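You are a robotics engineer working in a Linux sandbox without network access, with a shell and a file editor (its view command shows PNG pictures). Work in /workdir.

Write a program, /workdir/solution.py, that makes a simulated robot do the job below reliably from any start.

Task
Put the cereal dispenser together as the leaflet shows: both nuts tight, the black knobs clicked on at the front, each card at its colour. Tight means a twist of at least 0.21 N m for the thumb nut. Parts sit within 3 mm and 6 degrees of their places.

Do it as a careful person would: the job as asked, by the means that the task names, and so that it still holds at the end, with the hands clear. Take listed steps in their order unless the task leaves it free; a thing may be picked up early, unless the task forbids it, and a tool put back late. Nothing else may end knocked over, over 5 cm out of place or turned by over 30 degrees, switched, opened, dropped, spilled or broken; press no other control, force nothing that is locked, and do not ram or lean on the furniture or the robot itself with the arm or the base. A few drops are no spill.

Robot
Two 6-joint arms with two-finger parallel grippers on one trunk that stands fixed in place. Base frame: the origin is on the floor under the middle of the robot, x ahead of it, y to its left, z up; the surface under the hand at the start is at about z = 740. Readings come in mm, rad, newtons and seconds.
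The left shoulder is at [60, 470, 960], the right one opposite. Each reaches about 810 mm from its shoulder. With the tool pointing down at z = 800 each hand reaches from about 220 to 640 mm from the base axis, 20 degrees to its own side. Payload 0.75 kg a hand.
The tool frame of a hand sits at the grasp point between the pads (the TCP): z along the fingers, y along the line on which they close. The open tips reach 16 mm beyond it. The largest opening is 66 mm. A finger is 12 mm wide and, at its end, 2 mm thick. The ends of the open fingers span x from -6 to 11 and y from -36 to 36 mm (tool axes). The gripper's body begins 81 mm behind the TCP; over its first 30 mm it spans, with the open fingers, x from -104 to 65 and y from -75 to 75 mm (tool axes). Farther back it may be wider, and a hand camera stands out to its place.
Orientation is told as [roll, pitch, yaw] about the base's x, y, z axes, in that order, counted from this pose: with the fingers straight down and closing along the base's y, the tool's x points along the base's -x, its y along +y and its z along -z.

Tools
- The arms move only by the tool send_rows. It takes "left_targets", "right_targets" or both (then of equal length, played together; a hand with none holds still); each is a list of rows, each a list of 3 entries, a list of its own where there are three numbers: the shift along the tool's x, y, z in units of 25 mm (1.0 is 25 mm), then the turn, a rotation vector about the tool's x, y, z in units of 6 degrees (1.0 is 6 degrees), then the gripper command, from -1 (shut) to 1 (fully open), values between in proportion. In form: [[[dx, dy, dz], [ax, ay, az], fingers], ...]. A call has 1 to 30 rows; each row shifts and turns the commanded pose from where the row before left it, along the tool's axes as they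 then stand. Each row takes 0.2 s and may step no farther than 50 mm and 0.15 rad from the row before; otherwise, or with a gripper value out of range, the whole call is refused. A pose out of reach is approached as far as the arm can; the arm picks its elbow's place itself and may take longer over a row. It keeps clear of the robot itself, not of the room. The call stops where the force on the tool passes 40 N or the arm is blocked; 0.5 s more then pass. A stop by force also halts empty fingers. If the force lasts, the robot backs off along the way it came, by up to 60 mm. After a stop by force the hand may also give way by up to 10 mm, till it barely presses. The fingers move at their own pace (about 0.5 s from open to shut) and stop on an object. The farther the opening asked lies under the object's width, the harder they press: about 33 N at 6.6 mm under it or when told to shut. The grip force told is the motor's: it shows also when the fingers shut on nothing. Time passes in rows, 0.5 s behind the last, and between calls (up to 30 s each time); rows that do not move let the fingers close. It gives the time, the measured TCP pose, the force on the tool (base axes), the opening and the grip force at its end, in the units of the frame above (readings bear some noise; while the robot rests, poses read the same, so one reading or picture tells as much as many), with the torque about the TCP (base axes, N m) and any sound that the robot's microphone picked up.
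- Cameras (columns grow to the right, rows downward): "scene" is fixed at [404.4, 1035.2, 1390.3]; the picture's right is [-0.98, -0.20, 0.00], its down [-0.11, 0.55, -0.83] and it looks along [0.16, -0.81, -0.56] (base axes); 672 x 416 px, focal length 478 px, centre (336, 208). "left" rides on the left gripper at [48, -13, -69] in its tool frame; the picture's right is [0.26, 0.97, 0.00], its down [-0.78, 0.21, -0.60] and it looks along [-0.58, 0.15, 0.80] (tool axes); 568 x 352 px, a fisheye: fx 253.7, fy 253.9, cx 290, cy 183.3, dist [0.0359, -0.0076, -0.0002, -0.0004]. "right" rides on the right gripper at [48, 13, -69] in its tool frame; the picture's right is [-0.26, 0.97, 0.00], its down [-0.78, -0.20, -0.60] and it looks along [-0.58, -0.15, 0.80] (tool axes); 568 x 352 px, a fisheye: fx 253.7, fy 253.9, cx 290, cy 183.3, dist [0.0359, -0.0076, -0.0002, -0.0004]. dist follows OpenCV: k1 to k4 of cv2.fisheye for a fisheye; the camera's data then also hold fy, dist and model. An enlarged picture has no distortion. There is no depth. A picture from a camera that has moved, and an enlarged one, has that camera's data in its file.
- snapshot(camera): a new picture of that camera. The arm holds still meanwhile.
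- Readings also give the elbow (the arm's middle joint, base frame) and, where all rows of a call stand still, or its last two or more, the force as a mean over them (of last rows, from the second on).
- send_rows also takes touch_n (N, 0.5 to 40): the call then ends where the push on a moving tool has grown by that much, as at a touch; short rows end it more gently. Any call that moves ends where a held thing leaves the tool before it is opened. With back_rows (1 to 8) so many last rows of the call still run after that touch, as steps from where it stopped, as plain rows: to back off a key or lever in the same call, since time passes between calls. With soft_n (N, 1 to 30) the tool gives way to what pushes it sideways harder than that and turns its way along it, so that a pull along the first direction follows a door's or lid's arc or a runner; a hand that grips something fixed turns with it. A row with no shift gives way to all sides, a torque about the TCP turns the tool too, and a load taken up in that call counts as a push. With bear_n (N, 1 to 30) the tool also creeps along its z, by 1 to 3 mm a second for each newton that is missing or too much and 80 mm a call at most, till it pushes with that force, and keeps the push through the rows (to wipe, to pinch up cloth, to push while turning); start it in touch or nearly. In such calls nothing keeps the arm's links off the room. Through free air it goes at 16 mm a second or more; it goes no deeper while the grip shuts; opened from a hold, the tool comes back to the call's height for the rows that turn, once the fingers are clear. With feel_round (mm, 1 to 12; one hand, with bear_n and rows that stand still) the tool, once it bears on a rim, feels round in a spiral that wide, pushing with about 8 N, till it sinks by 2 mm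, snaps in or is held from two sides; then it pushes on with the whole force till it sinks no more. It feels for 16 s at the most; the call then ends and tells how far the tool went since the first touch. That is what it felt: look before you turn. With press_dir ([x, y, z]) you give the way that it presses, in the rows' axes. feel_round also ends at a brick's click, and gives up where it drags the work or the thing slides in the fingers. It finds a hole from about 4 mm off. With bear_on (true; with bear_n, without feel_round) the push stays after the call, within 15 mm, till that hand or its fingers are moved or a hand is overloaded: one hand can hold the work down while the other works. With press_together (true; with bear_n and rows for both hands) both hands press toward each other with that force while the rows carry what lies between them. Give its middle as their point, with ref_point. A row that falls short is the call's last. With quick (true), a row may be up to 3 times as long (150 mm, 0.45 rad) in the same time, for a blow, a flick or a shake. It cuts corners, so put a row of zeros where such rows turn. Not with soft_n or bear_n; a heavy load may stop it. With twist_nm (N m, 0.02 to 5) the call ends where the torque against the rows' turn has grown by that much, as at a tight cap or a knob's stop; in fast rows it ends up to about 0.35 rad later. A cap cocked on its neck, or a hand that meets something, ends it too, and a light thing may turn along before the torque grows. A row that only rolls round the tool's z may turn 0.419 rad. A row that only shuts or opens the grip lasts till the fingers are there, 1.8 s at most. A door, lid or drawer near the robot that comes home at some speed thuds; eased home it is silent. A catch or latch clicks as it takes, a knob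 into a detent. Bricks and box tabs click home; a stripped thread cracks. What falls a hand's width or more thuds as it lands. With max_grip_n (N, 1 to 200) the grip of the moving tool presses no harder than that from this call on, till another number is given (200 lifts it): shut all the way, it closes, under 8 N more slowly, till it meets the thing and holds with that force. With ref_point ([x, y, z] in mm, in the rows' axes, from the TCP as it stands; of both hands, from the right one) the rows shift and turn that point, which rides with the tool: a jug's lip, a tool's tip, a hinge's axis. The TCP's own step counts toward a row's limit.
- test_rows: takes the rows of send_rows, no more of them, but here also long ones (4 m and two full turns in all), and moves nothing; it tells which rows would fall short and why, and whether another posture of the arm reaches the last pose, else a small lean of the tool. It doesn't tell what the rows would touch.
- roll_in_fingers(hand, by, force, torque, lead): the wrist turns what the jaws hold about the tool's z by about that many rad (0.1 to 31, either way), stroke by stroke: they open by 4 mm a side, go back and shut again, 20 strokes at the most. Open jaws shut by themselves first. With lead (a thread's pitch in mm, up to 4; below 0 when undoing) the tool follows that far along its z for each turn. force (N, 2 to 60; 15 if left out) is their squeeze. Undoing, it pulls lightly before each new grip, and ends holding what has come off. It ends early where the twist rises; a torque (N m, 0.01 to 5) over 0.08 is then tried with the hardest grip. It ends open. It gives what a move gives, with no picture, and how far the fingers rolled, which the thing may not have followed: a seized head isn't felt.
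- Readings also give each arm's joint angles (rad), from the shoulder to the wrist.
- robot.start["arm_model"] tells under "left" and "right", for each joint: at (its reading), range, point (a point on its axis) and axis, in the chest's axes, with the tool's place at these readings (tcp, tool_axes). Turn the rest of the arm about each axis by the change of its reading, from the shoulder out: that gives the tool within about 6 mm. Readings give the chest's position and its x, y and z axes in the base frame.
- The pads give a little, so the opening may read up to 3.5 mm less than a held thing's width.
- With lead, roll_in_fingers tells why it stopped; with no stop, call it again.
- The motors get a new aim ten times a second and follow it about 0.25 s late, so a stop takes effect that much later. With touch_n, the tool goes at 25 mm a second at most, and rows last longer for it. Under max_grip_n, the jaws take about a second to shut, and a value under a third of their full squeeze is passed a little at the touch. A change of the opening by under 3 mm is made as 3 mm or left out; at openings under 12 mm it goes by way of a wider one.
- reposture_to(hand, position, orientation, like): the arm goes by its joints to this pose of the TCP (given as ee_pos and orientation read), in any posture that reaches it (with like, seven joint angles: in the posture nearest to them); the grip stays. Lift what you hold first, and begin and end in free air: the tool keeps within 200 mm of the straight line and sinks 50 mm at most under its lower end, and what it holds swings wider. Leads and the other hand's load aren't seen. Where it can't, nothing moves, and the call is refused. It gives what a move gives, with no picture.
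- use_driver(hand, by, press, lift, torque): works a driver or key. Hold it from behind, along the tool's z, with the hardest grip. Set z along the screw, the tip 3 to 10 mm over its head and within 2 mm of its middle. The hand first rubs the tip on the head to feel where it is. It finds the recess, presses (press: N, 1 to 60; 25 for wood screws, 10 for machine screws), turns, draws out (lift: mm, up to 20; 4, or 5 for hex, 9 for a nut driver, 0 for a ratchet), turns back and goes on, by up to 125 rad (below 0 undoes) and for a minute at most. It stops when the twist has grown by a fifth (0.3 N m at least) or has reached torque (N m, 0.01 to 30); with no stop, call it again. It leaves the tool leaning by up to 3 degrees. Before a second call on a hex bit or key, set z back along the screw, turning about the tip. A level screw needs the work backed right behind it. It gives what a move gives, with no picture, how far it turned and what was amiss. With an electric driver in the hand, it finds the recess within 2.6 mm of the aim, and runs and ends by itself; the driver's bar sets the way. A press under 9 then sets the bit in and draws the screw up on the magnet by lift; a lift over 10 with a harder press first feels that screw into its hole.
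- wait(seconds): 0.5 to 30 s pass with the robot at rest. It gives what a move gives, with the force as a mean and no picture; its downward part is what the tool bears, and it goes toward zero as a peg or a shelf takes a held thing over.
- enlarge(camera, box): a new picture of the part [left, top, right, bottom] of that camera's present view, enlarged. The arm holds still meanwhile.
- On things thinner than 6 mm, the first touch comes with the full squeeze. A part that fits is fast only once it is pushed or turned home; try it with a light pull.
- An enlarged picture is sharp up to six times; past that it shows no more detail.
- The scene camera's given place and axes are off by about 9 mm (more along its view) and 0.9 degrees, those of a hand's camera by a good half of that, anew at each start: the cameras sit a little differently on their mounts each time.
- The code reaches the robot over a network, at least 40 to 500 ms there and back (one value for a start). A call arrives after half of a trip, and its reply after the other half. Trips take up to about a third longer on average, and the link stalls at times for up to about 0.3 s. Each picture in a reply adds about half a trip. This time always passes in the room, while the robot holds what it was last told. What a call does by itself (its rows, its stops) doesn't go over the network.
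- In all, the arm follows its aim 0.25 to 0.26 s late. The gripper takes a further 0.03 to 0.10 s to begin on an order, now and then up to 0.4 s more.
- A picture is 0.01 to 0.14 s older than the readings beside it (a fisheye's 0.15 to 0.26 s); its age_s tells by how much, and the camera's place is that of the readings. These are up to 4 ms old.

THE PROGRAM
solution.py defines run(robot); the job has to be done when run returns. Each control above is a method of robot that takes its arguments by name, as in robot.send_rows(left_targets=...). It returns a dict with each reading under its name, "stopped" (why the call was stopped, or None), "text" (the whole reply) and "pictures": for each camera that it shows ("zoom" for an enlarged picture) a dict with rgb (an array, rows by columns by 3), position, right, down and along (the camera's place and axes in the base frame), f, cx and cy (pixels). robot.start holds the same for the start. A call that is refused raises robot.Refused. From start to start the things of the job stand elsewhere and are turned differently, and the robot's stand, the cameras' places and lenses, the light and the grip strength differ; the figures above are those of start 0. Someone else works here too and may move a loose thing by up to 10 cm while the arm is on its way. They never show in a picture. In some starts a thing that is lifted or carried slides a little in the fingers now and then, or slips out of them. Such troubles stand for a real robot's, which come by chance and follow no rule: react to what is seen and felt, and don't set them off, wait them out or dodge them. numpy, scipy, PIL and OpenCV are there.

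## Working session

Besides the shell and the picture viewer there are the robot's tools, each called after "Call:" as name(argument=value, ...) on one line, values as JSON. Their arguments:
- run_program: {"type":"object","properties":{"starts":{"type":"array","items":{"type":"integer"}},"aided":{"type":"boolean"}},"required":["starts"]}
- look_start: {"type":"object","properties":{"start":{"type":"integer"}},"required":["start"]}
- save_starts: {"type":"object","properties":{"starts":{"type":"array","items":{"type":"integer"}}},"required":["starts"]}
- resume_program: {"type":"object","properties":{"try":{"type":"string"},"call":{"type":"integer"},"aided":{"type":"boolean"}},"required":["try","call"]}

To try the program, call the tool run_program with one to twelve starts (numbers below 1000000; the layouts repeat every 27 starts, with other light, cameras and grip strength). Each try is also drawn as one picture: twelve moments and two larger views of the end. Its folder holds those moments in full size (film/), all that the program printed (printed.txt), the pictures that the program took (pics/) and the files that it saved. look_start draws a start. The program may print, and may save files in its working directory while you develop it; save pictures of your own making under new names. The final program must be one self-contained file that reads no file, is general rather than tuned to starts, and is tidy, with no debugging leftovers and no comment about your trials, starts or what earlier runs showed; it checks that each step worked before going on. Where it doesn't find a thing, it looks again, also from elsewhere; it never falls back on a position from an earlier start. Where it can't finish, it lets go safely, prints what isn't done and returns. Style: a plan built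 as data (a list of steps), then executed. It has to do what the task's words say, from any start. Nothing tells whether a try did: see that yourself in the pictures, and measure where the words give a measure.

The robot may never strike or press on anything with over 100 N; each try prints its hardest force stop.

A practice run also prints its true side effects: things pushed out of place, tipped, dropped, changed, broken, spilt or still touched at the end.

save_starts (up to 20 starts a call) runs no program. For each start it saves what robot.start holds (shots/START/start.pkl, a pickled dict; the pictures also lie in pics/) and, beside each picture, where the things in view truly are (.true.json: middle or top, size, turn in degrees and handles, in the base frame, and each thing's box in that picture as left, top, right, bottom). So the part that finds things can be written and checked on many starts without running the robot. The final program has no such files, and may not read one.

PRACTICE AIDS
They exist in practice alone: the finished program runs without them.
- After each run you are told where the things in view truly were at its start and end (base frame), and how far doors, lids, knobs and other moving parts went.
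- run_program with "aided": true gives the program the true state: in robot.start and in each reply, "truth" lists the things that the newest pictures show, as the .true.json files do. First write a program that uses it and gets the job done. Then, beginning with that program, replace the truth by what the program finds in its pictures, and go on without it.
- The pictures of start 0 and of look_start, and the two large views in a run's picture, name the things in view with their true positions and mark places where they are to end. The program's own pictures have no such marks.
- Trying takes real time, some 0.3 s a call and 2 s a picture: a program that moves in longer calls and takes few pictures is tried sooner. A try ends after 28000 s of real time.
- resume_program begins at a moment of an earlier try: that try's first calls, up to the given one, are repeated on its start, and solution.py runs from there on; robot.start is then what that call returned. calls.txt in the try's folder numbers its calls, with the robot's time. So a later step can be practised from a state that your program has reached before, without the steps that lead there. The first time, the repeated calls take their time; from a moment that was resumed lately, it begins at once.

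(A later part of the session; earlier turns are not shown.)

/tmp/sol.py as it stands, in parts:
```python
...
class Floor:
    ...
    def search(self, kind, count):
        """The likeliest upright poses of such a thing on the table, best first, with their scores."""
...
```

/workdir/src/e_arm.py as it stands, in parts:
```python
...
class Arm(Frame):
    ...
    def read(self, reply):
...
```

Call:
run_program(starts=[31,33,55,56,57,58], aided=true)

```text
start 31: the program ran to its end; ended at 2011 s after 1384 calls; force stops 0; side effects: none; picture: runs/036_start31/film.png
truly, at the start (base frame, mm): cereal stand middle [574.0, -85.0, 806.0], turned 1.0 degrees; crumb pan middle [280.0, -130.0, 749.0], turned -90.0 degrees; bridge board middle [368.0, -138.0, 746.0], turned -84.0 degrees; cereal chute middle [450.0, 75.0, 782.0], turned 126.0 degrees; paddle wheel middle [325.0, 92.0, 760.0], turned -85.0 degrees; cereal hopper middle [579.0, 57.0, 789.0], turned -90.0 degrees; hopper lid middle [546.0, 227.0, 756.0], turned 75.0 degrees; cereal chute middle [357.0, -628.0, 782.0], turned 34.0 degrees; paddle wheel middle [331.0, -338.0, 760.0], turned -98.0 degrees; cereal hopper middle [531.0, -363.0, 789.0], turned -147.0 degrees; hopper lid middle [570.0, -573.0, 756.0], turned -167.0 degrees; name card middle [295.0, -485.0, 766.0], turned -75.0 degrees; name card middle [341.0, -473.0, 766.0], turned -75.0 degrees; thumb nut middle [282.0, 157.0, 747.0], turned -113.0 degrees; wheel knob middle [386.0, 174.0, 751.0], turned -70.0 degrees; thumb nut middle [244.0, -273.0, 747.0], turned -104.0 degrees
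truly, at the end (base frame, mm): cereal stand middle [432.0, -10.0, 806.0], turned -89.0 degrees; crumb pan middle [451.0, -11.0, 756.0], turned -89.0 degrees; bridge board middle [452.0, -11.0, 851.0], turned -89.0 degrees; cereal chute middle [451.0, 48.0, 875.0], turned 91.0 degrees; paddle wheel middle [443.0, 48.0, 888.0], turned -89.0 degrees; cereal hopper middle [452.0, 47.0, 958.0], turned -89.0 degrees; hopper lid middle [452.0, 47.0, 1016.0], turned 91.0 degrees; cereal chute middle [453.0, -68.0, 875.0], turned 91.0 degrees; paddle wheel middle [443.0, -69.0, 888.0], turned -89.0 degrees; cereal hopper middle [453.0, -69.0, 958.0], turned -89.0 degrees; hopper lid middle [453.0, -68.0, 1016.0], turned -89.0 degrees; name card middle [377.0, 47.0, 769.0], turned -89.0 degrees; name card middle [379.0, -68.0, 769.0], turned -89.0 degrees; thumb nut middle [450.0, 115.0, 864.0], turned -112.0 degrees; wheel knob middle [406.0, -69.0, 888.0], turned -89.0 degrees; thumb nut middle [454.0, -135.0, 864.0], turned -110.0 degrees
stand within reach: the bridge has been moved
right card in its slot: the card didn't go into its place
A thumb nut is tight with 0.31 N m.
A thumb nut is tight with 0.32 N m.

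start 33: the program ran to its end; ended at 1663 s after 1149 calls; force stops 0; side effects: none; picture: runs/036_start33/film.png
truly, at the start (base frame, mm): cereal stand middle [594.0, -126.0, 806.0], turned -29.0 degrees; crumb pan middle [280.0, -107.0, 749.0], turned -90.0 degrees; bridge board middle [371.0, -132.0, 746.0], turned -97.0 degrees; cereal chute middle [302.0, 231.0, 782.0], turned -179.0 degrees; paddle wheel middle [347.0, 114.0, 760.0], turned -98.0 degrees; cereal hopper middle [581.0, 89.0, 789.0], turned 108.0 degrees; hopper lid middle [557.0, 269.0, 756.0], turned -110.0 degrees; cereal chute middle [441.0, -330.0, 782.0], turned -105.0 degrees; paddle wheel middle [318.0, -351.0, 760.0], turned -106.0 degrees; cereal hopper middle [609.0, -371.0, 789.0], turned -82.0 degrees; hopper lid middle [566.0, -542.0, 756.0], turned 97.0 degrees; name card middle [312.0, -477.0, 766.0], turned -86.0 degrees; name card middle [360.0, -473.0, 766.0], turned -86.0 degrees; thumb nut middle [253.0, 85.0, 747.0], turned 97.0 degrees; wheel knob middle [458.0, 102.0, 751.0], turned -65.0 degrees; thumb nut middle [288.0, -265.0, 747.0], turned -82.0 degrees
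truly, at the end (base frame, mm): cereal stand middle [425.0, -9.0, 806.0], turned -87.0 degrees; crumb pan middle [446.0, -9.0, 756.0], turned -87.0 degrees; bridge board middle [446.0, -9.0, 851.0], turned -87.0 degrees; cereal chute middle [443.0, 49.0, 875.0], turned -87.0 degrees; paddle wheel middle [434.0, 49.0, 888.0], turned -88.0 degrees; cereal hopper middle [443.0, 49.0, 958.0], turned 93.0 degrees; hopper lid middle [444.0, 48.0, 1016.0], turned -87.0 degrees; cereal chute middle [450.0, -67.0, 875.0], turned -87.0 degrees; paddle wheel middle [441.0, -67.0, 888.0], turned -87.0 degrees; cereal hopper middle [450.0, -67.0, 958.0], turned -87.0 degrees; hopper lid middle [451.0, -68.0, 1016.0], turned -177.0 degrees; name card middle [367.0, 45.0, 769.0], turned -87.0 degrees; name card middle [375.0, -70.0, 769.0], turned -87.0 degrees; thumb nut middle [437.0, 117.0, 864.0], turned 132.0 degrees; wheel knob middle [403.0, -69.0, 888.0], turned -87.0 degrees; thumb nut middle [452.0, -133.0, 864.0], turned -64.0 degrees
stand within reach: the fingers didn't get down round the bridge
A thumb nut is tight with 0.35 N m.
A thumb nut is tight with 0.37 N m.

start 55: the program ran to its end; ended at 1675 s after 1127 calls; force stops 0; side effects: none; picture: runs/036_start55/film.png
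truly, at the start (base frame, mm): cereal stand middle [535.0, -70.0, 806.0], turned -90.0 degrees; crumb pan middle [315.0, -88.0, 749.0], turned -87.0 degrees; bridge board middle [402.0, -104.0, 746.0], turned -88.0 degrees; cereal chute middle [596.0, 130.0, 782.0], turned -129.0 degrees; paddle wheel middle [330.0, 159.0, 760.0], turned -59.0 degrees; cereal hopper middle [681.0, -62.0, 789.0], turned 23.0 degrees; hopper lid middle [584.0, 302.0, 756.0], turned 178.0 degrees; cereal chute middle [317.0, -362.0, 782.0], turned -164.0 degrees; paddle wheel middle [381.0, -285.0, 760.0], turned -90.0 degrees; cereal hopper middle [713.0, -240.0, 789.0], turned -66.0 degrees; hopper lid middle [616.0, -441.0, 756.0], turned 59.0 degrees; name card middle [461.0, -515.0, 766.0], turned -84.0 degrees; name card middle [509.0, -510.0, 766.0], turned -84.0 degrees; thumb nut middle [310.0, 70.0, 747.0], turned -59.0 degrees; wheel knob middle [447.0, 188.0, 751.0], turned 15.0 degrees; thumb nut middle [292.0, -241.0, 747.0], turned -90.0 degrees
truly, at the end (base frame, mm): cereal stand middle [429.0, 5.0, 806.0], turned -90.0 degrees; crumb pan middle [449.0, 6.0, 756.0], turned -90.0 degrees; bridge board middle [450.0, 4.0, 851.0], turned -90.0 degrees; cereal chute middle [450.0, 63.0, 875.0], turned -90.0 degrees; paddle wheel middle [442.0, 63.0, 888.0], turned -90.0 degrees; cereal hopper middle [450.0, -54.0, 958.0], turned 90.0 degrees; hopper lid middle [449.0, 64.0, 1016.0], turned -180.0 degrees; cereal chute middle [449.0, -53.0, 875.0], turned 90.0 degrees; paddle wheel middle [441.0, -53.0, 888.0], turned -89.0 degrees; cereal hopper middle [450.0, 63.0, 958.0], turned 0.0 degrees; hopper lid middle [451.0, -54.0, 1016.0], turned 90.0 degrees; name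 card middle [375.0, 64.0, 769.0], turned -90.0 degrees; name card middle [375.0, -53.0, 769.0], turned -91.0 degrees; thumb nut middle [449.0, 130.0, 864.0], turned -30.0 degrees; wheel knob middle [403.0, -54.0, 888.0], turned -89.0 degrees; thumb nut middle [449.0, -120.0, 864.0], turned -97.0 degrees
stand within reach: the fingers didn't get down round the stand
A thumb nut is tight with 0.28 N m.
A thumb nut is tight with 0.37 N m.

start 56: the program ran to its end; ended at 150 s after 59 calls; force stops 0; side effects: none; picture: runs/036_start56/film.png
truly, at the start (base frame, mm): cereal stand middle [473.0, -111.0, 806.0], turned -91.0 degrees; crumb pan middle [266.0, -140.0, 749.0], turned -97.0 degrees; bridge board middle [361.0, -120.0, 746.0], turned -90.0 degrees; cereal chute middle [625.0, -101.0, 782.0], turned 92.0 degrees; paddle wheel middle [311.0, 129.0, 760.0], turned -91.0 degrees; cereal hopper middle [503.0, 147.0, 789.0], turned -31.0 degrees; hopper lid middle [394.0, 380.0, 756.0], turned 67.0 degrees; cereal chute middle [483.0, -318.0, 782.0], turned 59.0 degrees; paddle wheel middle [317.0, -355.0, 760.0], turned -98.0 degrees; cereal hopper middle [620.0, -346.0, 789.0], turned 38.0 degrees; hopper lid middle [545.0, -496.0, 756.0], turned -167.0 degrees; name card middle [312.0, -493.0, 766.0], turned -94.0 degrees; name card middle [360.0, -497.0, 766.0], turned -94.0 degrees; thumb nut middle [258.0, 38.0, 747.0], turned -87.0 degrees; wheel knob middle [398.0, 135.0, 751.0], turned -6.0 degrees; thumb nut middle [287.0, -279.0, 747.0], turned 13.0 degrees
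truly, at the end (base frame, mm): cereal stand middle [473.0, -111.0, 806.0], turned -91.0 degrees; crumb pan middle [266.0, -140.0, 749.0], turned -97.0 degrees; bridge board middle [361.0, -120.0, 746.0], turned -90.0 degrees; cereal chute middle [625.0, -101.0, 782.0], turned 92.0 degrees; paddle wheel middle [311.0, 129.0, 760.0], turned -91.0 degrees; cereal hopper middle [503.0, 147.0, 789.0], turned -31.0 degrees; hopper lid middle [394.0, 380.0, 756.0], turned 67.0 degrees; cereal chute middle [483.0, -318.0, 782.0], turned 59.0 degrees; paddle wheel middle [317.0, -355.0, 760.0], turned -98.0 degrees; cereal hopper middle [620.0, -346.0, 789.0], turned 38.0 degrees; hopper lid middle [545.0, -496.0, 756.0], turned -167.0 degrees; name card middle [312.0, -493.0, 766.0], turned -94.0 degrees; name card middle [360.0, -497.0, 766.0], turned -94.0 degrees; thumb nut middle [258.0, 38.0, 747.0], turned -87.0 degrees; wheel knob middle [398.0, 135.0, 751.0], turned -6.0 degrees; thumb nut middle [287.0, -279.0, 747.0], turned 13.0 degrees
stand within reach: no way was found to bring the stand within reach
stand within reach: no way was found to bring the stand within reach
stand within reach: no way was found to bring the stand within reach
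stand within reach: no way was found to bring the stand within reach
stand within reach: no way was found to bring the stand within reach
stand within reach: no way was found to bring the stand within reach
stand within reach: no way was found to bring the stand within reach
stand within reach: no way was found to bring the stand within reach

start 57: the program ran to its end; ended at 1902 s after 1211 calls; force stops 0; side effects: none; picture: runs/036_start57/film.png
truly, at the start (base frame, mm): cereal stand middle [621.0, -137.0, 806.0], turned 176.0 degrees; crumb pan middle [313.0, -86.0, 749.0], turned -84.0 degrees; bridge board middle [410.0, -100.0, 746.0], turned -95.0 degrees; cereal chute middle [336.0, 237.0, 782.0], turned 100.0 degrees; paddle wheel middle [397.0, 131.0, 760.0], turned -118.0 degrees; cereal hopper middle [529.0, 137.0, 789.0], turned -120.0 degrees; hopper lid middle [484.0, 384.0, 756.0], turned -15.0 degrees; cereal chute middle [519.0, -269.0, 782.0], turned 49.0 degrees; paddle wheel middle [384.0, -328.0, 760.0], turned -95.0 degrees; cereal hopper middle [690.0, -310.0, 789.0], turned -73.0 degrees; hopper lid middle [592.0, -519.0, 756.0], turned 136.0 degrees; name card middle [344.0, -462.0, 766.0], turned -64.0 degrees; name card middle [387.0, -441.0, 766.0], turned -64.0 degrees; thumb nut middle [324.0, 53.0, 747.0], turned -95.0 degrees; wheel knob middle [460.0, 242.0, 751.0], turned -132.0 degrees; thumb nut middle [306.0, -260.0, 747.0], turned 66.0 degrees
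truly, at the end (base frame, mm): cereal stand middle [425.0, -8.0, 806.0], turned -92.0 degrees; crumb pan middle [446.0, -9.0, 756.0], turned -92.0 degrees; bridge board middle [446.0, -10.0, 851.0], turned -92.0 degrees; cereal chute middle [448.0, 48.0, 875.0], turned 89.0 degrees; paddle wheel middle [439.0, 48.0, 888.0], turned -91.0 degrees; cereal hopper middle [448.0, 49.0, 958.0], turned -91.0 degrees; hopper lid middle [449.0, 49.0, 1016.0], turned -1.0 degrees; cereal chute middle [445.0, -68.0, 875.0], turned 88.0 degrees; paddle wheel middle [437.0, -67.0, 888.0], turned -91.0 degrees; cereal hopper middle [445.0, -67.0, 958.0], turned -1.0 degrees; hopper lid middle [445.0, -67.0, 1016.0], turned 179.0 degrees; name card middle [373.0, 51.0, 769.0], turned -92.0 degrees; name card middle [370.0, -65.0, 769.0], turned -92.0 degrees; thumb nut middle [449.0, 116.0, 864.0], turned -7.0 degrees; wheel knob middle [400.0, -66.0, 888.0], turned 89.0 degrees; thumb nut middle [442.0, -134.0, 864.0], turned 52.0 degrees
stand within reach: the fingers didn't get down round the stand
A thumb nut is tight with 0.32 N m.
A thumb nut is tight with 0.34 N m.
second chute in the bridge: the chute has been moved

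start 58: the program ran to its end; ended at 1918 s after 1235 calls; force stops 0; side effects: none; picture: runs/036_start58/film.png
truly, at the start (base frame, mm): cereal stand middle [574.0, -85.0, 806.0], turned 1.0 degrees; crumb pan middle [280.0, -130.0, 749.0], turned -90.0 degrees; bridge board middle [368.0, -138.0, 746.0], turned -84.0 degrees; cereal chute middle [450.0, 75.0, 782.0], turned 126.0 degrees; paddle wheel middle [325.0, 91.0, 760.0], turned -85.0 degrees; cereal hopper middle [579.0, 57.0, 789.0], turned -90.0 degrees; hopper lid middle [546.0, 227.0, 756.0], turned 75.0 degrees; cereal chute middle [356.0, -628.0, 782.0], turned 34.0 degrees; paddle wheel middle [331.0, -338.0, 760.0], turned -98.0 degrees; cereal hopper middle [531.0, -363.0, 789.0], turned -147.0 degrees; hopper lid middle [570.0, -574.0, 756.0], turned -167.0 degrees; name card middle [295.0, -485.0, 766.0], turned -75.0 degrees; name card middle [341.0, -473.0, 766.0], turned -75.0 degrees; thumb nut middle [282.0, 157.0, 747.0], turned -113.0 degrees; wheel knob middle [386.0, 174.0, 751.0], turned -70.0 degrees; thumb nut middle [244.0, -273.0, 747.0], turned -104.0 degrees
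truly, at the end (base frame, mm): cereal stand middle [429.0, -9.0, 806.0], turned -89.0 degrees; crumb pan middle [449.0, -9.0, 756.0], turned -90.0 degrees; bridge board middle [449.0, -9.0, 851.0], turned -89.0 degrees; cereal chute middle [449.0, 49.0, 875.0], turned 91.0 degrees; paddle wheel middle [439.0, 49.0, 888.0], turned -89.0 degrees; cereal hopper middle [449.0, 48.0, 958.0], turned -89.0 degrees; hopper lid middle [449.0, 48.0, 1016.0], turned 91.0 degrees; cereal chute middle [450.0, -66.0, 875.0], turned 91.0 degrees; paddle wheel middle [442.0, -67.0, 888.0], turned -89.0 degrees; cereal hopper middle [451.0, -66.0, 958.0], turned -90.0 degrees; hopper lid middle [450.0, -66.0, 1016.0], turned -90.0 degrees; name card middle [374.0, 49.0, 769.0], turned -89.0 degrees; name card middle [376.0, -67.0, 769.0], turned -90.0 degrees; thumb nut middle [447.0, 116.0, 864.0], turned -127.0 degrees; wheel knob middle [405.0, -67.0, 888.0], turned -89.0 degrees; thumb nut middle [450.0, -134.0, 864.0], turned -109.0 degrees
stand within reach: the left arm stopped: stopped in row 5 (left hand): the held thing left the tool; the commanded pose is now the measured one
A thumb nut is tight with 0.42 N m.
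A thumb nut is tight with 0.28 N m.
```

```bash
cd /workdir; W=420 dev/lg 036 'FINAL|TROUBLE|SHORT|ERROR|FAILED'; W=600 dev/sl 036_start56 0 100 1 | tail -30
```

```text
== 036_start31
[50 114s] TROUBLE stand within reach the bridge has been moved
[539 830s] TROUBLE right card in its slot the card didn't go into its place
[1384 2010s] FINAL board[1,20,111]0/0 chute[-58,20,135]0/0 chute[58,20,135]0/0 hopper[-57,21,218]0/0 hopper[59,20,218]0/0 pan[1,19,16]0/0 lid[-57,21,276]0/0 lid[58,20,276]0/0 card[-58,-54,29]0/0 card[57,-54,29]0/0 wheel[-58,12,148]0/90 wheel[59,10,148]0/90 nut[-125,20,124]-23/0 nut[125,20,124]-21/0 knob[59,-27,148]0/90
== 036_start33
[55 114s] TROUBLE stand within reach the fingers didn't get down round the bridge
[1149 1662s] FINAL board[1,21,111]0/0 chute[-57,21,135]0/0 chute[59,22,135]0/0 hopper[-57,21,218]0/0 hopper[59,22,218]0/0 pan[1,21,16]0/0 lid[-56,22,276]0/0 lid[60,23,276]0/0 card[-57,-55,29]0/0 card[58,-53,29]0/0 wheel[-57,12,148]-1/90 wheel[59,13,148]0/90 nut[-125,19,124]39/0 nut[125,20,124]23/0 knob[59,-25,148]0/90
== 036_start55
[137 253s] TROUBLE stand within reach the fingers didn't get down round the stand
[1127 1674s] FINAL board[1,21,111]0/0 chute[-58,21,135]0/0 chute[58,20,135]0/0 hopper[59,21,218]0/0 hopper[-58,21,218]0/0 pan[-1,20,16]0/0 lid[-59,20,276]0/0 lid[59,22,276]0/0 card[-59,-54,29]0/0 card[58,-54,29]-1/0 wheel[-58,13,148]0/90 wheel[58,12,148]1/90 nut[-125,20,124]-30/0 nut[125,20,124]-7/0 knob[59,-26,148]1/90
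== 036_start56
[41 102s] TROUBLE stand within reach no way was found to bring the stand within reach
[43 124s] TROUBLE stand within reach no way was found to bring the stand within reach
[45 127s] TROUBLE stand within reach no way was found to bring the stand within reach
[47 131s] TROUBLE stand within reach no way was found to bring the stand within reach
[49 135s] TROUBLE stand within reach no way was found to bring the stand within reach
[51 139s] TROUBLE stand within reach no way was found to bring the stand within reach
[53 143s] TROUBLE stand within reach no way was found to bring the stand within reach
[55 147s] TROUBLE stand within reach no way was found to bring the stand within reach
[55 147s] FAILED 1 stand within reach
[59 147s] FINAL board[11,-112,6]1/0 chute[-13,152,42]3/0 chute[207,14,42]-30/0 hopper[-258,25,49]-30/0 hopper[232,151,49]39/0 pan[33,-206,9]-6/0 lid[-490,-88,16]-22/0 lid[384,79,16]14/0 card[385,-154,26]-3/0 card[388,-106,26]-3/0 wheel[-237,-166,20]0/90 wheel[247,-152,20]-7/90 nut[-145,-218,7]4/0 nut[171,-183,7]14/0 knob[-245,-79,11]-5/0
== 036_start57
[92 193s] TROUBLE stand within reach the fingers didn't get down round the stand
[806 1282s] TROUBLE second chute in the bridge the chute has been moved
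[1211 1901s] FINAL board[1,21,111]0/0 chute[-57,21,135]1/0 chute[59,22,135]0/0 hopper[-58,21,218]1/0 hopper[58,22,218]1/0 pan[0,21,16]0/0 lid[-58,22,276]1/0 lid[58,22,276]1/0 card[-57,-54,29]0/0 card[59,-53,29]0/0 wheel[-56,12,148]1/90 wheel[59,14,148]1/90 nut[-125,20,124]-5/0 nut[125,21,124]-36/0 knob[59,-23,148]1/90
== 036_start58
[79 165s] TROUBLE stand within reach the left arm stopped: stopped in row 5 (left hand): the held thing left the tool; the commanded pose is now the measured one
[1235 1917s] FINAL board[0,20,111]0/0 chute[-58,21,135]0/0 chute[57,20,135]0/0 hopper[-57,21,218]0/0 hopper[57,21,218]-1/0 pan[0,20,16]-1/0 lid[-57,21,276]0/0 lid[57,20,276]-1/0 card[-59,-54,29]0/0 card[57,-54,29]-1/0 wheel[-58,11,148]0/90 wheel[58,12,148]0/90 nut[-125,20,124]-38/0 nut[125,19,124]-20/0 knob[58,-25,148]0/90 knob[-57,-26,148]0/90
[41 102s] . candidates nut 0.55/0.60@[289. -281.] 0.45/0.63@[261. 35.]
[41 102s] bri[363,-123,0,90] sta[475,-114,0,-91] lid[546,-498,0,13] lid[396,376,0,67] chu[484,-321,0,59] rac[337,-497,0,-94] whe[314,127,0,-91] pan[268,-142,0,83] chu[626,-104,0,92] whe[319,-357,0,-98] lea[659,175,0,-85] hop[622,-349,0,38] hop[506,145,0,59] kno[402,-419,0,0] kno[401,133,0,0] nut[289,-281,0,0] nut[261,35,0,0] car[313,-496,5,-94] car[361,-499,5,-94]
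[41 102s] STEP 1 stand within reach
[41 102s] drags (-1, ([449., -2., -81.]), ['bridge', 'wheel', 'hopper', 'knob']) (1, ([432., 0., -90.]), ['bridge', 'wheel', 'hopper', 'knob'])
[41 102s] free up bridge []
[41 102s] TROUBLE stand within reach no way was found to bring the stand within reach
[43 124s] drags (-1, ([449., -2., -81.]), ['bridge', 'wheel', 'hopper', 'knob']) (1, ([432., 0., -90.]), ['bridge', 'wheel', 'hopper', 'knob'])
[43 124s] free up bridge []
[43 124s] TROUBLE stand within reach no way was found to bring the stand within reach
[45 127s] drags (-1, ([449., -2., -81.]), ['bridge', 'wheel', 'hopper', 'knob']) (1, ([432., 0., -90.]), ['bridge', 'wheel', 'hopper', 'knob'])
[45 127s] free up bridge []
[45 127s] TROUBLE stand within reach no way was found to bring the stand within reach
[47 131s] drags (-1, ([449., -2., -81.]), ['bridge', 'wheel', 'hopper', 'knob']) (1, ([432., 0., -90.]), ['bridge', 'wheel', 'hopper', 'knob'])
[47 131s] free up bridge []
[47 131s] TROUBLE stand within reach no way was found to bring the stand within reach
[49 135s] drags (-1, ([449., -2., -81.]), ['bridge', 'wheel', 'hopper', 'knob']) (1, ([432., 0., -90.]), ['bridge', 'wheel', 'hopper', 'knob'])
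[49 135s] free up bridge []
[49 135s] TROUBLE stand within reach no way was found to bring the stand within reach
[51 139s] drags (-1, ([449., -2., -81.]), ['bridge', 'wheel', 'hopper', 'knob']) (1, ([432., 0., -90.]), ['bridge', 'wheel', 'hopper', 'knob'])
[51 139s] free up bridge []
[51 139s] TROUBLE stand within reach no way was found to bring the stand within reach
[53 143s] drags (-1, ([449., -2., -81.]), ['bridge', 'wheel', 'hopper', 'knob']) (1, ([432., 0., -90.]), ['bridge', 'wheel', 'hopper', 'knob'])
[53 143s] free up bridge []
[53 143s] TROUBLE stand within reach no way was found to bring the stand within reach
[55 147s] drags (-1, ([449., -2., -81.]), ['bridge', 'wheel', 'hopper', 'knob']) (1, ([432., 0., -90.]), ['bridge', 'wheel', 'hopper', 'knob'])
[55 147s] free up bridge []
[55 147s] TROUBLE stand within reach no way was found to bring the stand within reach
[55 147s] FAILED 1 stand within reach
[55 147s] END bri[363,-123,0,90] sta[475,-114,0,-91] lid[546,-498,0,13] lid[396,376,0,67] chu[484,-321,0,59] rac[337,-497,0,-94] whe[314,127,0,-91] pan[268,-142,0,83] chu[626,-104,0,92] whe[319,-357,0,-98] lea[659,175,0,-85] hop[622,-349,0,38] hop[506,145,0,59] kno[402,-419,0,0] kno[401,133,0,0] nut[289,-281,0,0] nut[261,35,0,0] car[313,-496,5,-94] car[361,-499,5,-94]
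[59 147s] FINAL board[11,-112,6]1/0 chute[-13,152,42]3/0 chute[207,14,42]-30/0 hopper[-258,25,49]-30/0 hopper[232,151,49]39/0 pan[33,-206,9]-6/0 lid[-490,-88,16]-22/0 lid[384,79,16]14/0 card[385,-154,26]-3/0 card[388,-106,26]-3/0 wheel[-237,-166,20]0/90 wheel[247,-152,20]-7/90 nut[-145,-218,7]4/0 nut[171,-183,7]14/0 knob[-245,-79,11]-5/0
```

View /workdir/runs/036_start56/film.png

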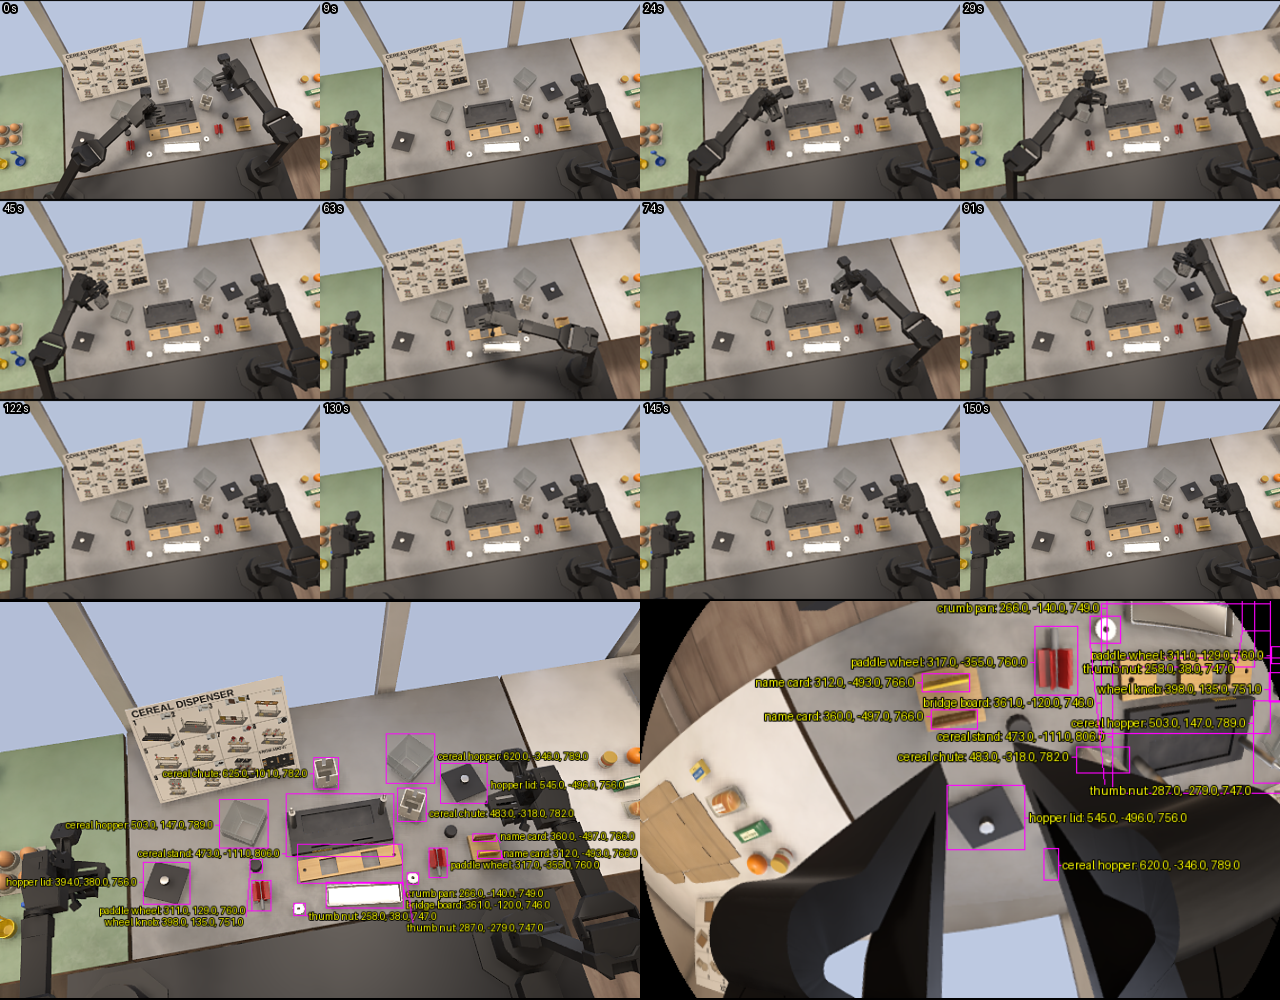

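```bash
cd /workdir; cat dev/fake.py; cat dev/ed.py; cat dev/lg dev/sl; ls runs/036_start56
```

```text
from lib import *
import lib,lay,random
NAMES={'cereal stand':STAND,'crumb pan':PAN,'bridge board':BRIDGE,'cereal chute':CHUTE,'paddle wheel':WHEEL,'cereal hopper':HOPPER,'hopper lid':LID,'thumb nut':NUT,'wheel knob':KNOB}
class R: pass
STAT={}; SEED=int(os.environ.get('SEED',0))
def follow(self,path,speed=220.,opening=None,learn=True,**k):
    STAT['t']=STAT.get('t',0)+.2*len(self.paced(np.array([self.q,*path]),speed))+.7; self.q=np.array(path[-1]); self.aim=self.goal=self.q
    if opening is not None and not self.held: self.width=self.opening=opening
def grip(self,o,**k):
    self.opening=o; self.width=o or 20; return self.width
lib.Arm.follow=follow; lib.Arm.grip=grip
lib.holding=lambda a,g:True
lib.observe=lambda w,things,*a,**k:([1]*len(things),[])
lib.right_way_round=lambda v,k,T,o:T
lib.steady=lambda *a:None
def _in(w,arm,seat,cameras): slide(arm,holding_at(arm.held,seat,0))
lib.peck=lib.slip_on=_in
def _press(w,pushes):
    for a in pushes: a.snaps+=1
    return True
lib.press_together=_press
def _nut(w,arm,nut): slide(arm,round_nut(nut,yaw_of(arm.T@pose(R=DOWN))))
lib.take_hold=_nut
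lib.stroke=lambda *a:1.
lib.print=lambda *a:None
lib.World.put0=lib.World.put
def world(s,seed=0):
    rng=np.random.default_rng(seed+s); r=R(); r.Refused=KeyError; r.start=pickle.load(open(f'/workdir/shots/{s}/start.pkl','rb')); w=World(r)
    for a in w.arms:
        a.nudge(rng.normal(size=24)*ARM_DOUBT*.6); a.q=a.solve(parked(a))
    cards=[]
    for t in lay.layout(s):
        c=t['centre']; T=on_table(c[0],c[1],t['yaw']*DEG)
        if t['name']=='name card':
            if all(norm(T[:2,3]-P[:2,3])>20 for P in cards): cards.append(T)
            continue
        k=NAMES[t['name']]
        if all(norm(T[:2,3]-x.T[:2,3])>15 for x in w.of(k)): w.rest(Thing(k),T,1,1)
    T=cards[0].copy(); T[:3,3]=(cards[0][:3,3]+cards[-1][:3,3])/2; w.rest(Thing(FULL_RACK),T,1,1)
    for k in KIT:
        while len(w.of(k))<k.count:
            T=on_table(rng.uniform(380,560),rng.uniform(-380,-150),rng.uniform(0,6))
            if all(gap(k.footprint(T),x.footprint)>15 for x in w.things): w.rest(Thing(k),T,1,1)
    x=w.of(PAN)[0].T[0,3]+370; y=w.of(BRIDGE)[0].T[1,3]+340
    while True:
        T=on_table(x,y,-math.pi/2)
        if all(gap(LEAFLET.footprint(T),t.footprint)>10 for t in w.things): break
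        x+=5
    w.rest(Thing(LEAFLET),T,1,1)
    w.table=surely_table(w); unpack_rack(w)
    return w
def draw(w,label=''):
    im=np.full((280,480,3),255,np.uint8); P=lambda p:np.array([240-p[:,1]*.36,280-(p[:,0]-180)*.36]).T.astype(np.int32)
    for t in w.things: cv2.polylines(im,[P(t.footprint)],True,{STAND:(0,0,0),WHEEL:(255,0,0),CHUTE:(0,160,0),HOPPER:(0,128,255)}.get(t.kind,(160,100,0)),1)
    cv2.polylines(im,[P(w.table)],True,(200,200,200))
    cv2.putText(im,label,(5,20),0,.5,(0,0,0)); return im
if __name__=='__main__':
    lines=[]; verbose=len(sys.argv)==2
    def nt(*a,level=1):
        if a[0] in('ways','aside','drags','drag','free up'): lines.append(a); verbose and print('  ',*a)
    lib.note=nt; ims=[]
    for s in (map(int,sys.argv[1:]) if sys.argv[1:] else range(27)):
        w=world(s,100*SEED); lines.clear(); t0=time.time(); STAT.clear(); res='ok'
        try:
            bring_stand(w); ims.append(draw(w,str(s)))
            w.cards=dict(zip((-1,1),w.of(CARD)[::1 if SEED%2 else -1]))
            for step in PLAN[2:]:
                if step.action is not match_cards: res=step.name; step.action(w,*step.details)
            res='ok'
        except Trouble as e:
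            res+=': '+str(e)
            if verbose: raise
        ways=[a for a in lines if a[0]=='ways']
        print(s,res,'| drags',sum(a[0]=='drag' for a in lines),'aside',[a[1]+('' if a[2] else '!') for a in lines if a[0]=='aside'],'free',[a[1] for a in lines if a[0]=='free up'],'| staged',[a[1] for a in ways if a[4] and (not a[3] or a[3][0]>=a[4][0]+.5)],'max',max([a[3][0] for a in ways if a[3]],default=0),round(time.time()-t0),'s cpu',round(STAT.get('t',0)),'s',flush=True)
    if ims: tile(ims,'/tmp/a.png',4)
def sub(f,a,b,n=1):
    f='/workdir/src/'+[x for x in __import__('os').listdir('/workdir/src') if x.startswith(f+'_')][0] if len(f)==1 else f
    s=open(f).read(); assert a in s,(f,a); open(f,'w').write(s.replace(a,b) if n==0 else s.replace(a,b,n))
def between(f,a,b,new):
    f='/workdir/src/'+[x for x in __import__('os').listdir('/workdir/src') if x.startswith(f+'_')][0] if len(f)==1 else f
    s=open(f).read(); i=s.index(a); j=s.index(b,i) if b else len(s); open(f,'w').write(s[:i]+new+s[j:])
#!/bin/bash
# lg RUN [pattern]
for d in /workdir/runs/$1*; do echo "== $(basename $d)"; grep -v '\] \. \|CREEP' $d/log.txt | grep -E "${2:-.}" | sed -E 's/ +/ /g; s/\[ /[/g; s/np\.float64//g; s/array//g; s/ [0-9]+w\]/]/' | cut -c1-${W:-170}; done
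#!/bin/bash
# sl DIR FROM TO [all]  : log lines with call numbers in [FROM, TO]
awk -v a=$2 -v b=$3 '{n=substr($1,2)+0; if(n>=a&&n<=b) print}' /workdir/runs/$1/log.txt | grep -v CREEP | if [ -z "$4" ]; then grep -v '\] \. '; else grep -vE "${X:-\. poise|\. twist}"; fi | sed -E 's/ +/ /g; s/\[ /[/g; s/np\.float64//g; s/array//g; s/ [0-9]+w\]/]/' | cut -c1-${W:-170}
calls.txt
film
film.png
log.txt
moves.pkl
pics
printed.txt
solution.py
state_0_41.pkl
v0041_survey.jpg
```

```bash
cd /workdir; W=220 dev/sl 036_start31 440 545 1 | grep -v "poise \|see \|steady" | head -120
```

```text
[440 720s] poised [1.13 -0.72] 0.3 [-0.65 0.99 18.45 0.18 0.24 0.23]
[441 721s] lowered [1.51 -0.19 11.64 -0.2 -0.38 0.28] [-7.2 -9.6 6.5]
[442 723s] lowered [1.51 -0.19 11.64 -0.2 -0.38 0.28] [-7.6 -10.7 6.9]
[445 724s] . farther stand 0.46 0.47 [0.2 -0.6 -0.5 -0.1 -0.1 -0.1]
[445 724s] in hand card [0.4 0.2 -1. 0.3 2.1 -0. ] [0.68 0.64]
[445 724s] check fit card [1.6 1.2 16.12 0.6 -1.37 -0.26]
[448 726s] in hand card [0.3 0.3 -0.9 0.4 1.9 0. ] [0.68 0.63]
[448 726s] check fit card [-0.35 1.07 17.2 0.08 0.05 -0.24]
[454 734s] poised [-0.38 1.42] 0.2 [-1.76 2.76 16.73 0.44 0.58 0.02]
[455 735s] lowered [0.53 2.26 12.43 0.33 -0.01 0.08] [-0.5 -0.9 8.1]
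[456 736s] lowered [0.53 2.26 12.43 0.33 -0.01 0.08] [-0.2 -0.8 7.1]
[458 739s] poised [-0.73 -1.41] 0.4 [-2.13 -0.46 15.65 0.06 0.4 -0.24]
[459 740s] lowered [-1.19 -1.38 12.22 -0.12 0.05 -0.37] [-5. -6.8 7.4]
[460 741s] lowered [-1.19 -1.38 12.22 -0.12 0.05 -0.37] [-5.6 -6.3 8. ]
[464 746s] poised [1.59 0.58] 0.4 [-0.11 1.81 18.27 0.05 0.42 -0.3 ]
[465 747s] lowered [1.82 0.43 11.99 -0.38 -0.12 -0.31] [-5. -6.9 6.5]
[466 748s] lowered [1.92 0.51 11.9 -0.38 -0.13 -0.32] [-9.3 -12.7 7.1]
[469 750s] in hand card [0.2 0.3 -0.8 0.4 2.8 0. ] [0.69 0.64]
[469 750s] check fit card [0.31 1.36 17.39 -0.02 -0.63 -0.2 ]
[473 755s] poised [-1.66 0.69] 0.4 [-2.83 1.76 17.09 0.07 0.15 -0.01]
[474 756s] lowered [-0.93 0.84 11.92 -0.22 -0.3 -0.05] [-7.9 -9.5 6.7]
[475 758s] lowered [-0.94 0.74 11.91 -0.22 -0.31 -0.05] [-9.2 -10.6 6.8]
[482 766s] poised [0.8 -1.72] 1.0 [-0.39 -1.22 17.22 -0.63 -0.43 -0.05]
[483 767s] lowered [1.05 -2.72 12.22 -1.18 -0.88 -0.14] [-6.3 -7.4 7.8]
[484 768s] lowered [1.05 -2.72 12.22 -1.18 -0.88 -0.14] [-4.6 -5.1 7.9]
[486 771s] poised [0.59 1.9 ] 0.4 [-0.81 3.42 17.54 0.07 -0.14 0.14]
[487 772s] lowered [0.51 2.88 12.07 -0.2 -0.47 0.08] [-9. -11.8 6.1]
[488 773s] lowered [0.49 2.9 11.97 -0.21 -0.48 0.08] [-8.6 -10.9 8.2]
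[491 774s] in hand card [0.2 0.3 -0.9 0.5 2.9 -0. ] [0.7 0.64]
[491 774s] check fit card [-1.41 4.05 17.35 0.24 0.05 0.14]
[495 780s] poised [-1.8 -1.04] 0.3 [-3.21 -0.08 16.65 -0.02 -0.01 0.07]
[496 781s] lowered [-2.16 -0.85 11.93 -0.26 -0.31 0.06] [-5.1 -5.5 7.5]
[497 782s] lowered [-2.16 -0.85 11.93 -0.26 -0.31 0.06] [-5. -5.6 6.7]
[504 791s] poised [2.11 -0.46] 0.6 [0.65 0.53 16.42 -0.41 -0.52 -0.03]
[505 792s] lowered [1.92 -0.47 11.62 -0.72 -0.91 -0.03] [-7.9 -10.7 8.2]
[506 793s] lowered [1.8 -0.36 11.68 -0.76 -0.95 -0.03] [-9.9 -12.1 9. ]
[513 802s] poised [-1.29 1.84] 0.7 [-2.4 3.52 16.51 0.34 0.01 0.06]
[514 803s] lowered [-1.67 2.12 12.04 -0.11 -0.22 -0.06] [-1.2 -1.6 9.2]
[515 804s] lowered [-1.87 2.46 12.02 0.02 -0.2 -0.1 ] [-0.2 0.2 10.2]
[518 805s] in hand card [0.1 0.3 -0.9 0.4 3. 0.1] [0.7 0.59]
[518 805s] check fit card [-3.92 3.68 17.82 0.17 0.31 -0.28]
[521 807s] in hand card [0. 0.3 -0.7 0.3 3. -0. ] [0.68 0.66]
[521 807s] check fit card [0.43 -0.14 16.12 0.07 0.06 0.21]
[527 815s] poised [-0.3 -2.3] 0.7 [-2.21 -1.36 16.24 0.13 0.38 0.06]
[528 817s] lowered [-0.8 -2.42 11.94 -0.18 -0. 0.05] [-4.8 -7.2 8.4]
[529 818s] lowered [-0.8 -2.33 11.95 -0.17 0.01 0.04] [-6.2 -7. 8.1]
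[531 820s] poised [1.83 1.55] 0.2 [1.1 2.33 15.11 0.03 0.38 0.2 ]
[532 821s] lowered [2.32 1.7 11.76 -0.14 0.03 0.26] [-5.2 -6.1 7.9]
[533 823s] lowered [2.32 1.7 11.76 -0.14 0.03 0.26] [-5.1 -6.8 7. ]
[536 826s] poised [-2.47 0.1 ] 0.3 [-3.97 1.31 17.24 0.74 0.84 0.21]
[537 828s] lowered [-2.3 -0.49 11.64 0.32 0.34 0.23] [-1.4 -2.4 8.1]
[538 829s] lowered [-2.38 -0.4 11.65 0.33 0.36 0.23] [-0.3 -2.6 8.5]
[539 830s] TROUBLE right card in its slot the card didn't go into its place
[541 832s] ways card 1 (0.2, 'right', 0, ([378., -67.])) None
[544 835s] in hand card [0.2 0.3 -1.3 0.4 3.4 -0. ] [0.72 0.58]
[544 835s] check fit card [0.86 0.66 31.15 0.36 -0.35 -0.13]
```

```bash
cd /workdir; cat > dev/pecks.py <<'E'
import glob,re,sys,collections
C=collections.defaultdict(list)
for d in sorted(sum([glob.glob(f'/workdir/runs/{r}_*') for r in sys.argv[1:]],[])):
    step=None
    try: L=open(d+'/log.txt').read().split('\n')
    except: continue
    for l in L:
        m=re.search(r'STEP (\d+) (.*)',l)
        if m: step=int(m.group(1)); name=m.group(2); C[step,name].append(0)
        if '] poised' in l or '] before' in l: C[step,name][-1]+=1
for k,v in sorted(C.items()):
    if any(v): print(k,v)
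E
python3 dev/pecks.py 031 034 035 036; W=220 dev/sl 036_start31 385 441 | head -70
```

```text
(2, 'crumb pan in its recess') [3, 1, 1, 1, 5, 1, 3, 144, 1, 1, 1, 2, 1, 2, 1, 1, 1, 1, 1, 1, 1, 1, 1]
(4, 'left card in its slot') [2, 2, 5, 2, 3, 1, 1, 1, 7, 1, 1, 1, 1, 1, 1, 3, 3, 4, 2, 5, 3, 2]
(5, 'right card in its slot') [3, 3, 1, 1, 2, 2, 1, 6, 1, 1, 2, 1, 19, 2, 1, 3, 19, 5, 7, 2, 2]
(6, 'bridge on the posts') [1, 1, 1, 1, 1, 1, 1, 1, 1, 1, 1, 4, 4, 1, 2, 3, 4, 2, 2, 1, 1]
(7, 'first thumb nut on its stud') [2, 8, 1, 1, 13, 5, 1, 1, 2, 2, 4, 8, 2, 1, 8, 1, 2, 8, 1, 5, 7]
(8, 'second thumb nut on its stud') [1, 1, 6, 7, 5, 1, 10, 2, 4, 1, 1, 1, 3, 2, 2, 7, 1, 7, 1, 9, 1]
(11, 'first chute in the bridge') [1, 1, 2, 1, 1, 1, 1, 1, 1, 1, 1, 1, 1, 1, 1, 1, 1, 1, 1, 1, 2]
(12, 'second chute in the bridge') [1, 1, 1, 1, 1, 1, 1, 1, 1, 1, 1, 1, 1, 1, 1, 1, 2, 1, 1, 1, 1]
(13, 'first wheel in its chute') [1, 1, 1, 1, 1, 1, 1, 1, 1, 1, 1, 1, 2, 2, 1, 1, 4, 1, 1, 1, 1]
(14, 'second wheel in its chute') [1, 1, 1, 2, 1, 1, 1, 1, 2, 17, 3, 1, 1, 1, 1, 1, 1, 2, 2, 1, 1]
(15, 'first knob clicked on') [1, 1, 1, 0, 1, 1, 2, 1, 1, 1, 1, 2, 2, 2, 2, 1, 1, 1, 1, 1]
(16, 'second knob clicked on') [1, 1, 1, 1, 1, 1, 1, 1, 2, 1, 1, 1, 1, 1, 1, 1, 1, 1, 1]
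(17, 'first hopper on its chute') [1, 1, 2, 1, 1, 1, 2, 2, 1, 1, 1, 1, 1, 1, 1, 1, 1, 1, 1]
(18, 'second hopper on its chute') [1, 1, 2, 1, 3, 1, 1, 1, 1, 2, 1, 4, 1, 1, 1, 2, 1, 2, 1]
(19, 'first lid on its hopper') [1, 1, 3, 1, 3, 1, 2, 1, 4, 2, 1, 1, 1, 1, 1, 1, 1, 1, 1]
(20, 'second lid on its hopper') [1, 1, 1, 2, 1, 1, 3, 1, 1, 1, 1, 2, 1, 3, 1, 1, 2, 1, 1]
[389 658s] gripped card right tilt 0 miss 0.2 width 2.9 of 4 33.3
[391 660s] in hand card [0.8 0.2 -1.4 -1.3 2.2 0.1] [0.58]
[395 668s] in hand card [0.3 0.2 -0.8 -0.2 0.6 -0.5] [0.69 0.59]
[395 668s] check fit card [-0.37 3.57 32.39 1.8 1.36 -0.29]
[398 670s] in hand card [0.3 0.1 -0.7 -0.3 0.4 -0.6] [0.68 0.65]
[398 670s] check fit card [0.57 1.22 18.57 0.23 0.09 0.21]
[404 678s] poised [0. 0.] 0.7 [-1.21 1.26 18.53 0.2 0.52 -0.13]
[405 679s] lowered [0.82 1.48 12.35 0.19 -0.05 0.17] [-1.6 -2.1 6.3]
[406 680s] lowered [0.84 1.76 12.37 0.21 -0.03 0.15] [-1.9 -0.7 8.9]
[409 684s] poised [-0.44 0.41] 0.2 [-2.49 1.98 19.2 0.44 0.84 0.17]
[410 685s] lowered [0.43 1.17 12.25 0.2 0.06 0.33] [-0.3 0.3 9.2]
[411 686s] lowered [0.16 1.61 12.24 0.33 0.1 0.39] [-0.4 0.8 9.3]
[417 694s] poised [0.07 -0.85] 0.2 [-2. 0.63 18.39 0.55 0.63 -0.05]
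[418 695s] lowered [0.39 -0.88 10.04 0.15 -0.1 0.4 ] [-6.3 -8.1 4.5]
[419 696s] lowered [0.27 -0.6 9.41 0.23 -0.17 0.49] [-0.5 0.2 3.7]
[422 698s] in hand card [0.3 0.1 -0.8 -0.2 0.8 -0.6] [0.69 0.63]
[422 698s] check fit card [-1.63 2.24 18.51 1.08 0.07 0.58]
[423 699s] poised [0.63 0.82] 0.4 [-0.84 2.58 18.27 0.21 0.65 0.05]
[424 701s] lowered [1.08 0.84 12.11 -0.27 0.07 0.06] [-3. -4. 8.1]
[425 702s] lowered [1.08 0.84 12.11 -0.27 0.07 0.06] [-3.3 -4.3 6.4]
[432 710s] poised [-1.18 -0.21] 1.6 [-2.74 -0.55 17.42 -0.03 0.7 0.08]
[433 712s] lowered [-0.97 -1.59 12.16 -0.44 0.18 0.05] [-9.2 -10.5 7.2]
[434 713s] lowered [-0.97 -1.59 12.16 -0.44 0.18 0.05] [-8.3 -11.9 7.5]
[440 720s] poised [1.13 -0.72] 0.3 [-0.65 0.99 18.45 0.18 0.24 0.23]
[441 721s] lowered [1.51 -0.19 11.64 -0.2 -0.38 0.28] [-7.2 -9.6 6.5]
```

```bash
cd /workdir; cat > dev/lowered.py <<'E'
import glob,re,sys,collections
import numpy as np
C=collections.defaultdict(list)
D={'pan':7,'card':12,'bridge':27.8,'nut':8.3,'chute':24,'wheel':49,'hopper':8,'lid':7.7}
for d in sorted(sum([glob.glob(f'/workdir/runs/{r}_*') for r in sys.argv[1:]],[])):
    try: L=open(d+'/log.txt').read().split('\n')
    except: continue
    cur=[]
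    for l in L:
        m=re.search(r'STEP (\d+) (.*)',l)
        if m: kind=next((k for k in ['pan','card','nut','wheel','lid','hopper','chute','bridge'] if k in m.group(2)),None)
        if '] lowered' in l:
            v=[float(x) for x in re.search(r'lowered \[(.*?)\]',l).group(1).split()]; cur.append(v)
        elif cur and 'CREEP' not in l:
            if '] sink' not in l and '034_start49' not in d: C[kind].append(round(D[kind]-cur[-1][2],1))
            cur=[]
for k,v in C.items(): print(k,sorted(v))
E
python3 dev/lowered.py 034 035 036
```

```text
pan [-0.9, -0.8, -0.6, -0.5, -0.4, -0.4, -0.4, -0.4, -0.4, -0.3, -0.3, -0.2, -0.2, -0.1, -0.1, -0.1, -0.1, -0.1, -0.1, -0.1, -0.1, 0.0, -0.0, -0.0, -0.0, -0.0, 0.0, 0.0, 0.0, 0.1, 0.1, 0.1, 0.1, 0.1, 0.1, 0.1, 0.1, 0.2, 0.2, 0.2, 0.2, 0.2, 0.2, 0.2, 0.2, 0.2, 0.2, 0.2, 0.2, 0.2, 0.2, 0.3, 0.3, 0.3, 0.3, 0.3, 0.3, 0.3, 0.3, 0.3, 0.3, 0.3, 0.4, 0.4, 0.4, 0.4, 0.4, 0.4, 0.4, 0.4, 0.5, 0.5, 0.5, 0.5, 0.5, 0.5, 0.5, 0.5, 0.5, 0.5, 0.5, 0.5, 0.5, 0.5, 0.6, 0.6, 0.6, 0.6, 0.6, 0.6, 0.7, 0.7, 0.7, 0.7, 0.7, 0.7, 0.7, 0.8, 0.8, 0.8, 0.8, 0.8, 0.8, 0.8, 0.8, 0.9, 0.9, 1.0, 1.0, 1.0, 1.0, 1.0, 1.0, 1.1, 1.1, 1.1, 1.1, 1.1, 1.1, 1.2, 1.2, 1.2, 1.3, 1.3, 1.3, 1.3, 1.3, 1.4, 1.5, 1.5, 1.5, 1.6, 1.6, 1.6, 1.6, 1.7, 1.8, 1.8, 1.9, 1.9, 2.0, 2.1, 2.2, 2.5, 2.5, 2.8, 3.5]
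card [-3.0, -2.7, -0.6, -0.5, -0.4, -0.4, -0.4, -0.4, -0.3, -0.3, -0.3, -0.3, -0.2, -0.2, -0.2, -0.2, -0.2, -0.2, -0.2, -0.2, -0.2, -0.2, -0.2, -0.2, -0.1, -0.1, -0.1, -0.1, -0.1, -0.1, -0.1, -0.1, -0.0, 0.0, 0.0, -0.0, 0.0, 0.0, 0.0, -0.0, -0.0, -0.0, 0.1, 0.1, 0.1, 0.1, 0.1, 0.1, 0.1, 0.2, 0.2, 0.2, 0.2, 0.2, 0.2, 0.3, 0.3, 0.3, 0.3, 0.4, 0.4, 0.4, 0.4, 0.5, 0.5, 0.6, 0.6, 0.7, 0.7, 0.7, 1.7, 2.5, 2.6, 2.9, 3.0, 3.1, 3.3, 3.3, 3.3]
nut [-3.5, -3.5, -3.5, -3.4, -3.2, -3.2, -3.2, -3.1, -3.1, -3.0, -2.8, -2.8, -2.8, -2.8, -2.7, -2.7, -2.7, -2.6, -2.6, -2.6, -2.5, -2.5, -2.4, -2.4, -2.4, -2.4, -2.3, -2.3, -2.2, -2.2, -2.2, -2.2, -2.2, -2.2, -2.2, -2.2, -2.2, -2.2, -2.1, -2.1, -2.1, -2.0, -2.0, -2.0, -2.0, -2.0, -2.0, -2.0, -1.9, -1.9, -1.9, -1.9, -1.9, -1.8, -1.8, -1.8, -1.7, -1.7, -1.7, -1.7, -1.6, -1.6, -1.6, -1.6, -1.6, -1.6, -1.5, -1.4, -1.2, -1.2, -0.8, -0.7, -0.6, -0.3, -0.2, -0.1, -0.1]
hopper [-1.4, -0.8, -0.7, -0.6, -0.6, -0.4, -0.2, 0.7, 2.9, 3.5]
lid [-0.2, 0.8, 0.8, 1.3, 1.8, 2.1, 2.4, 2.8, 3.0, 3.4, 3.4]
wheel [-0.1, 0.1, 0.1, 0.2, 0.5, 0.7, 3.1, 3.3, 3.4, 3.4]
bridge [-0.8, -0.6, -0.3, -0.2, -0.1, -0.1, -0.1, -0.1, 0.1, 0.3, 0.8, 2.6, 3.1, 3.2]
chute [2.5, 3.1]
```

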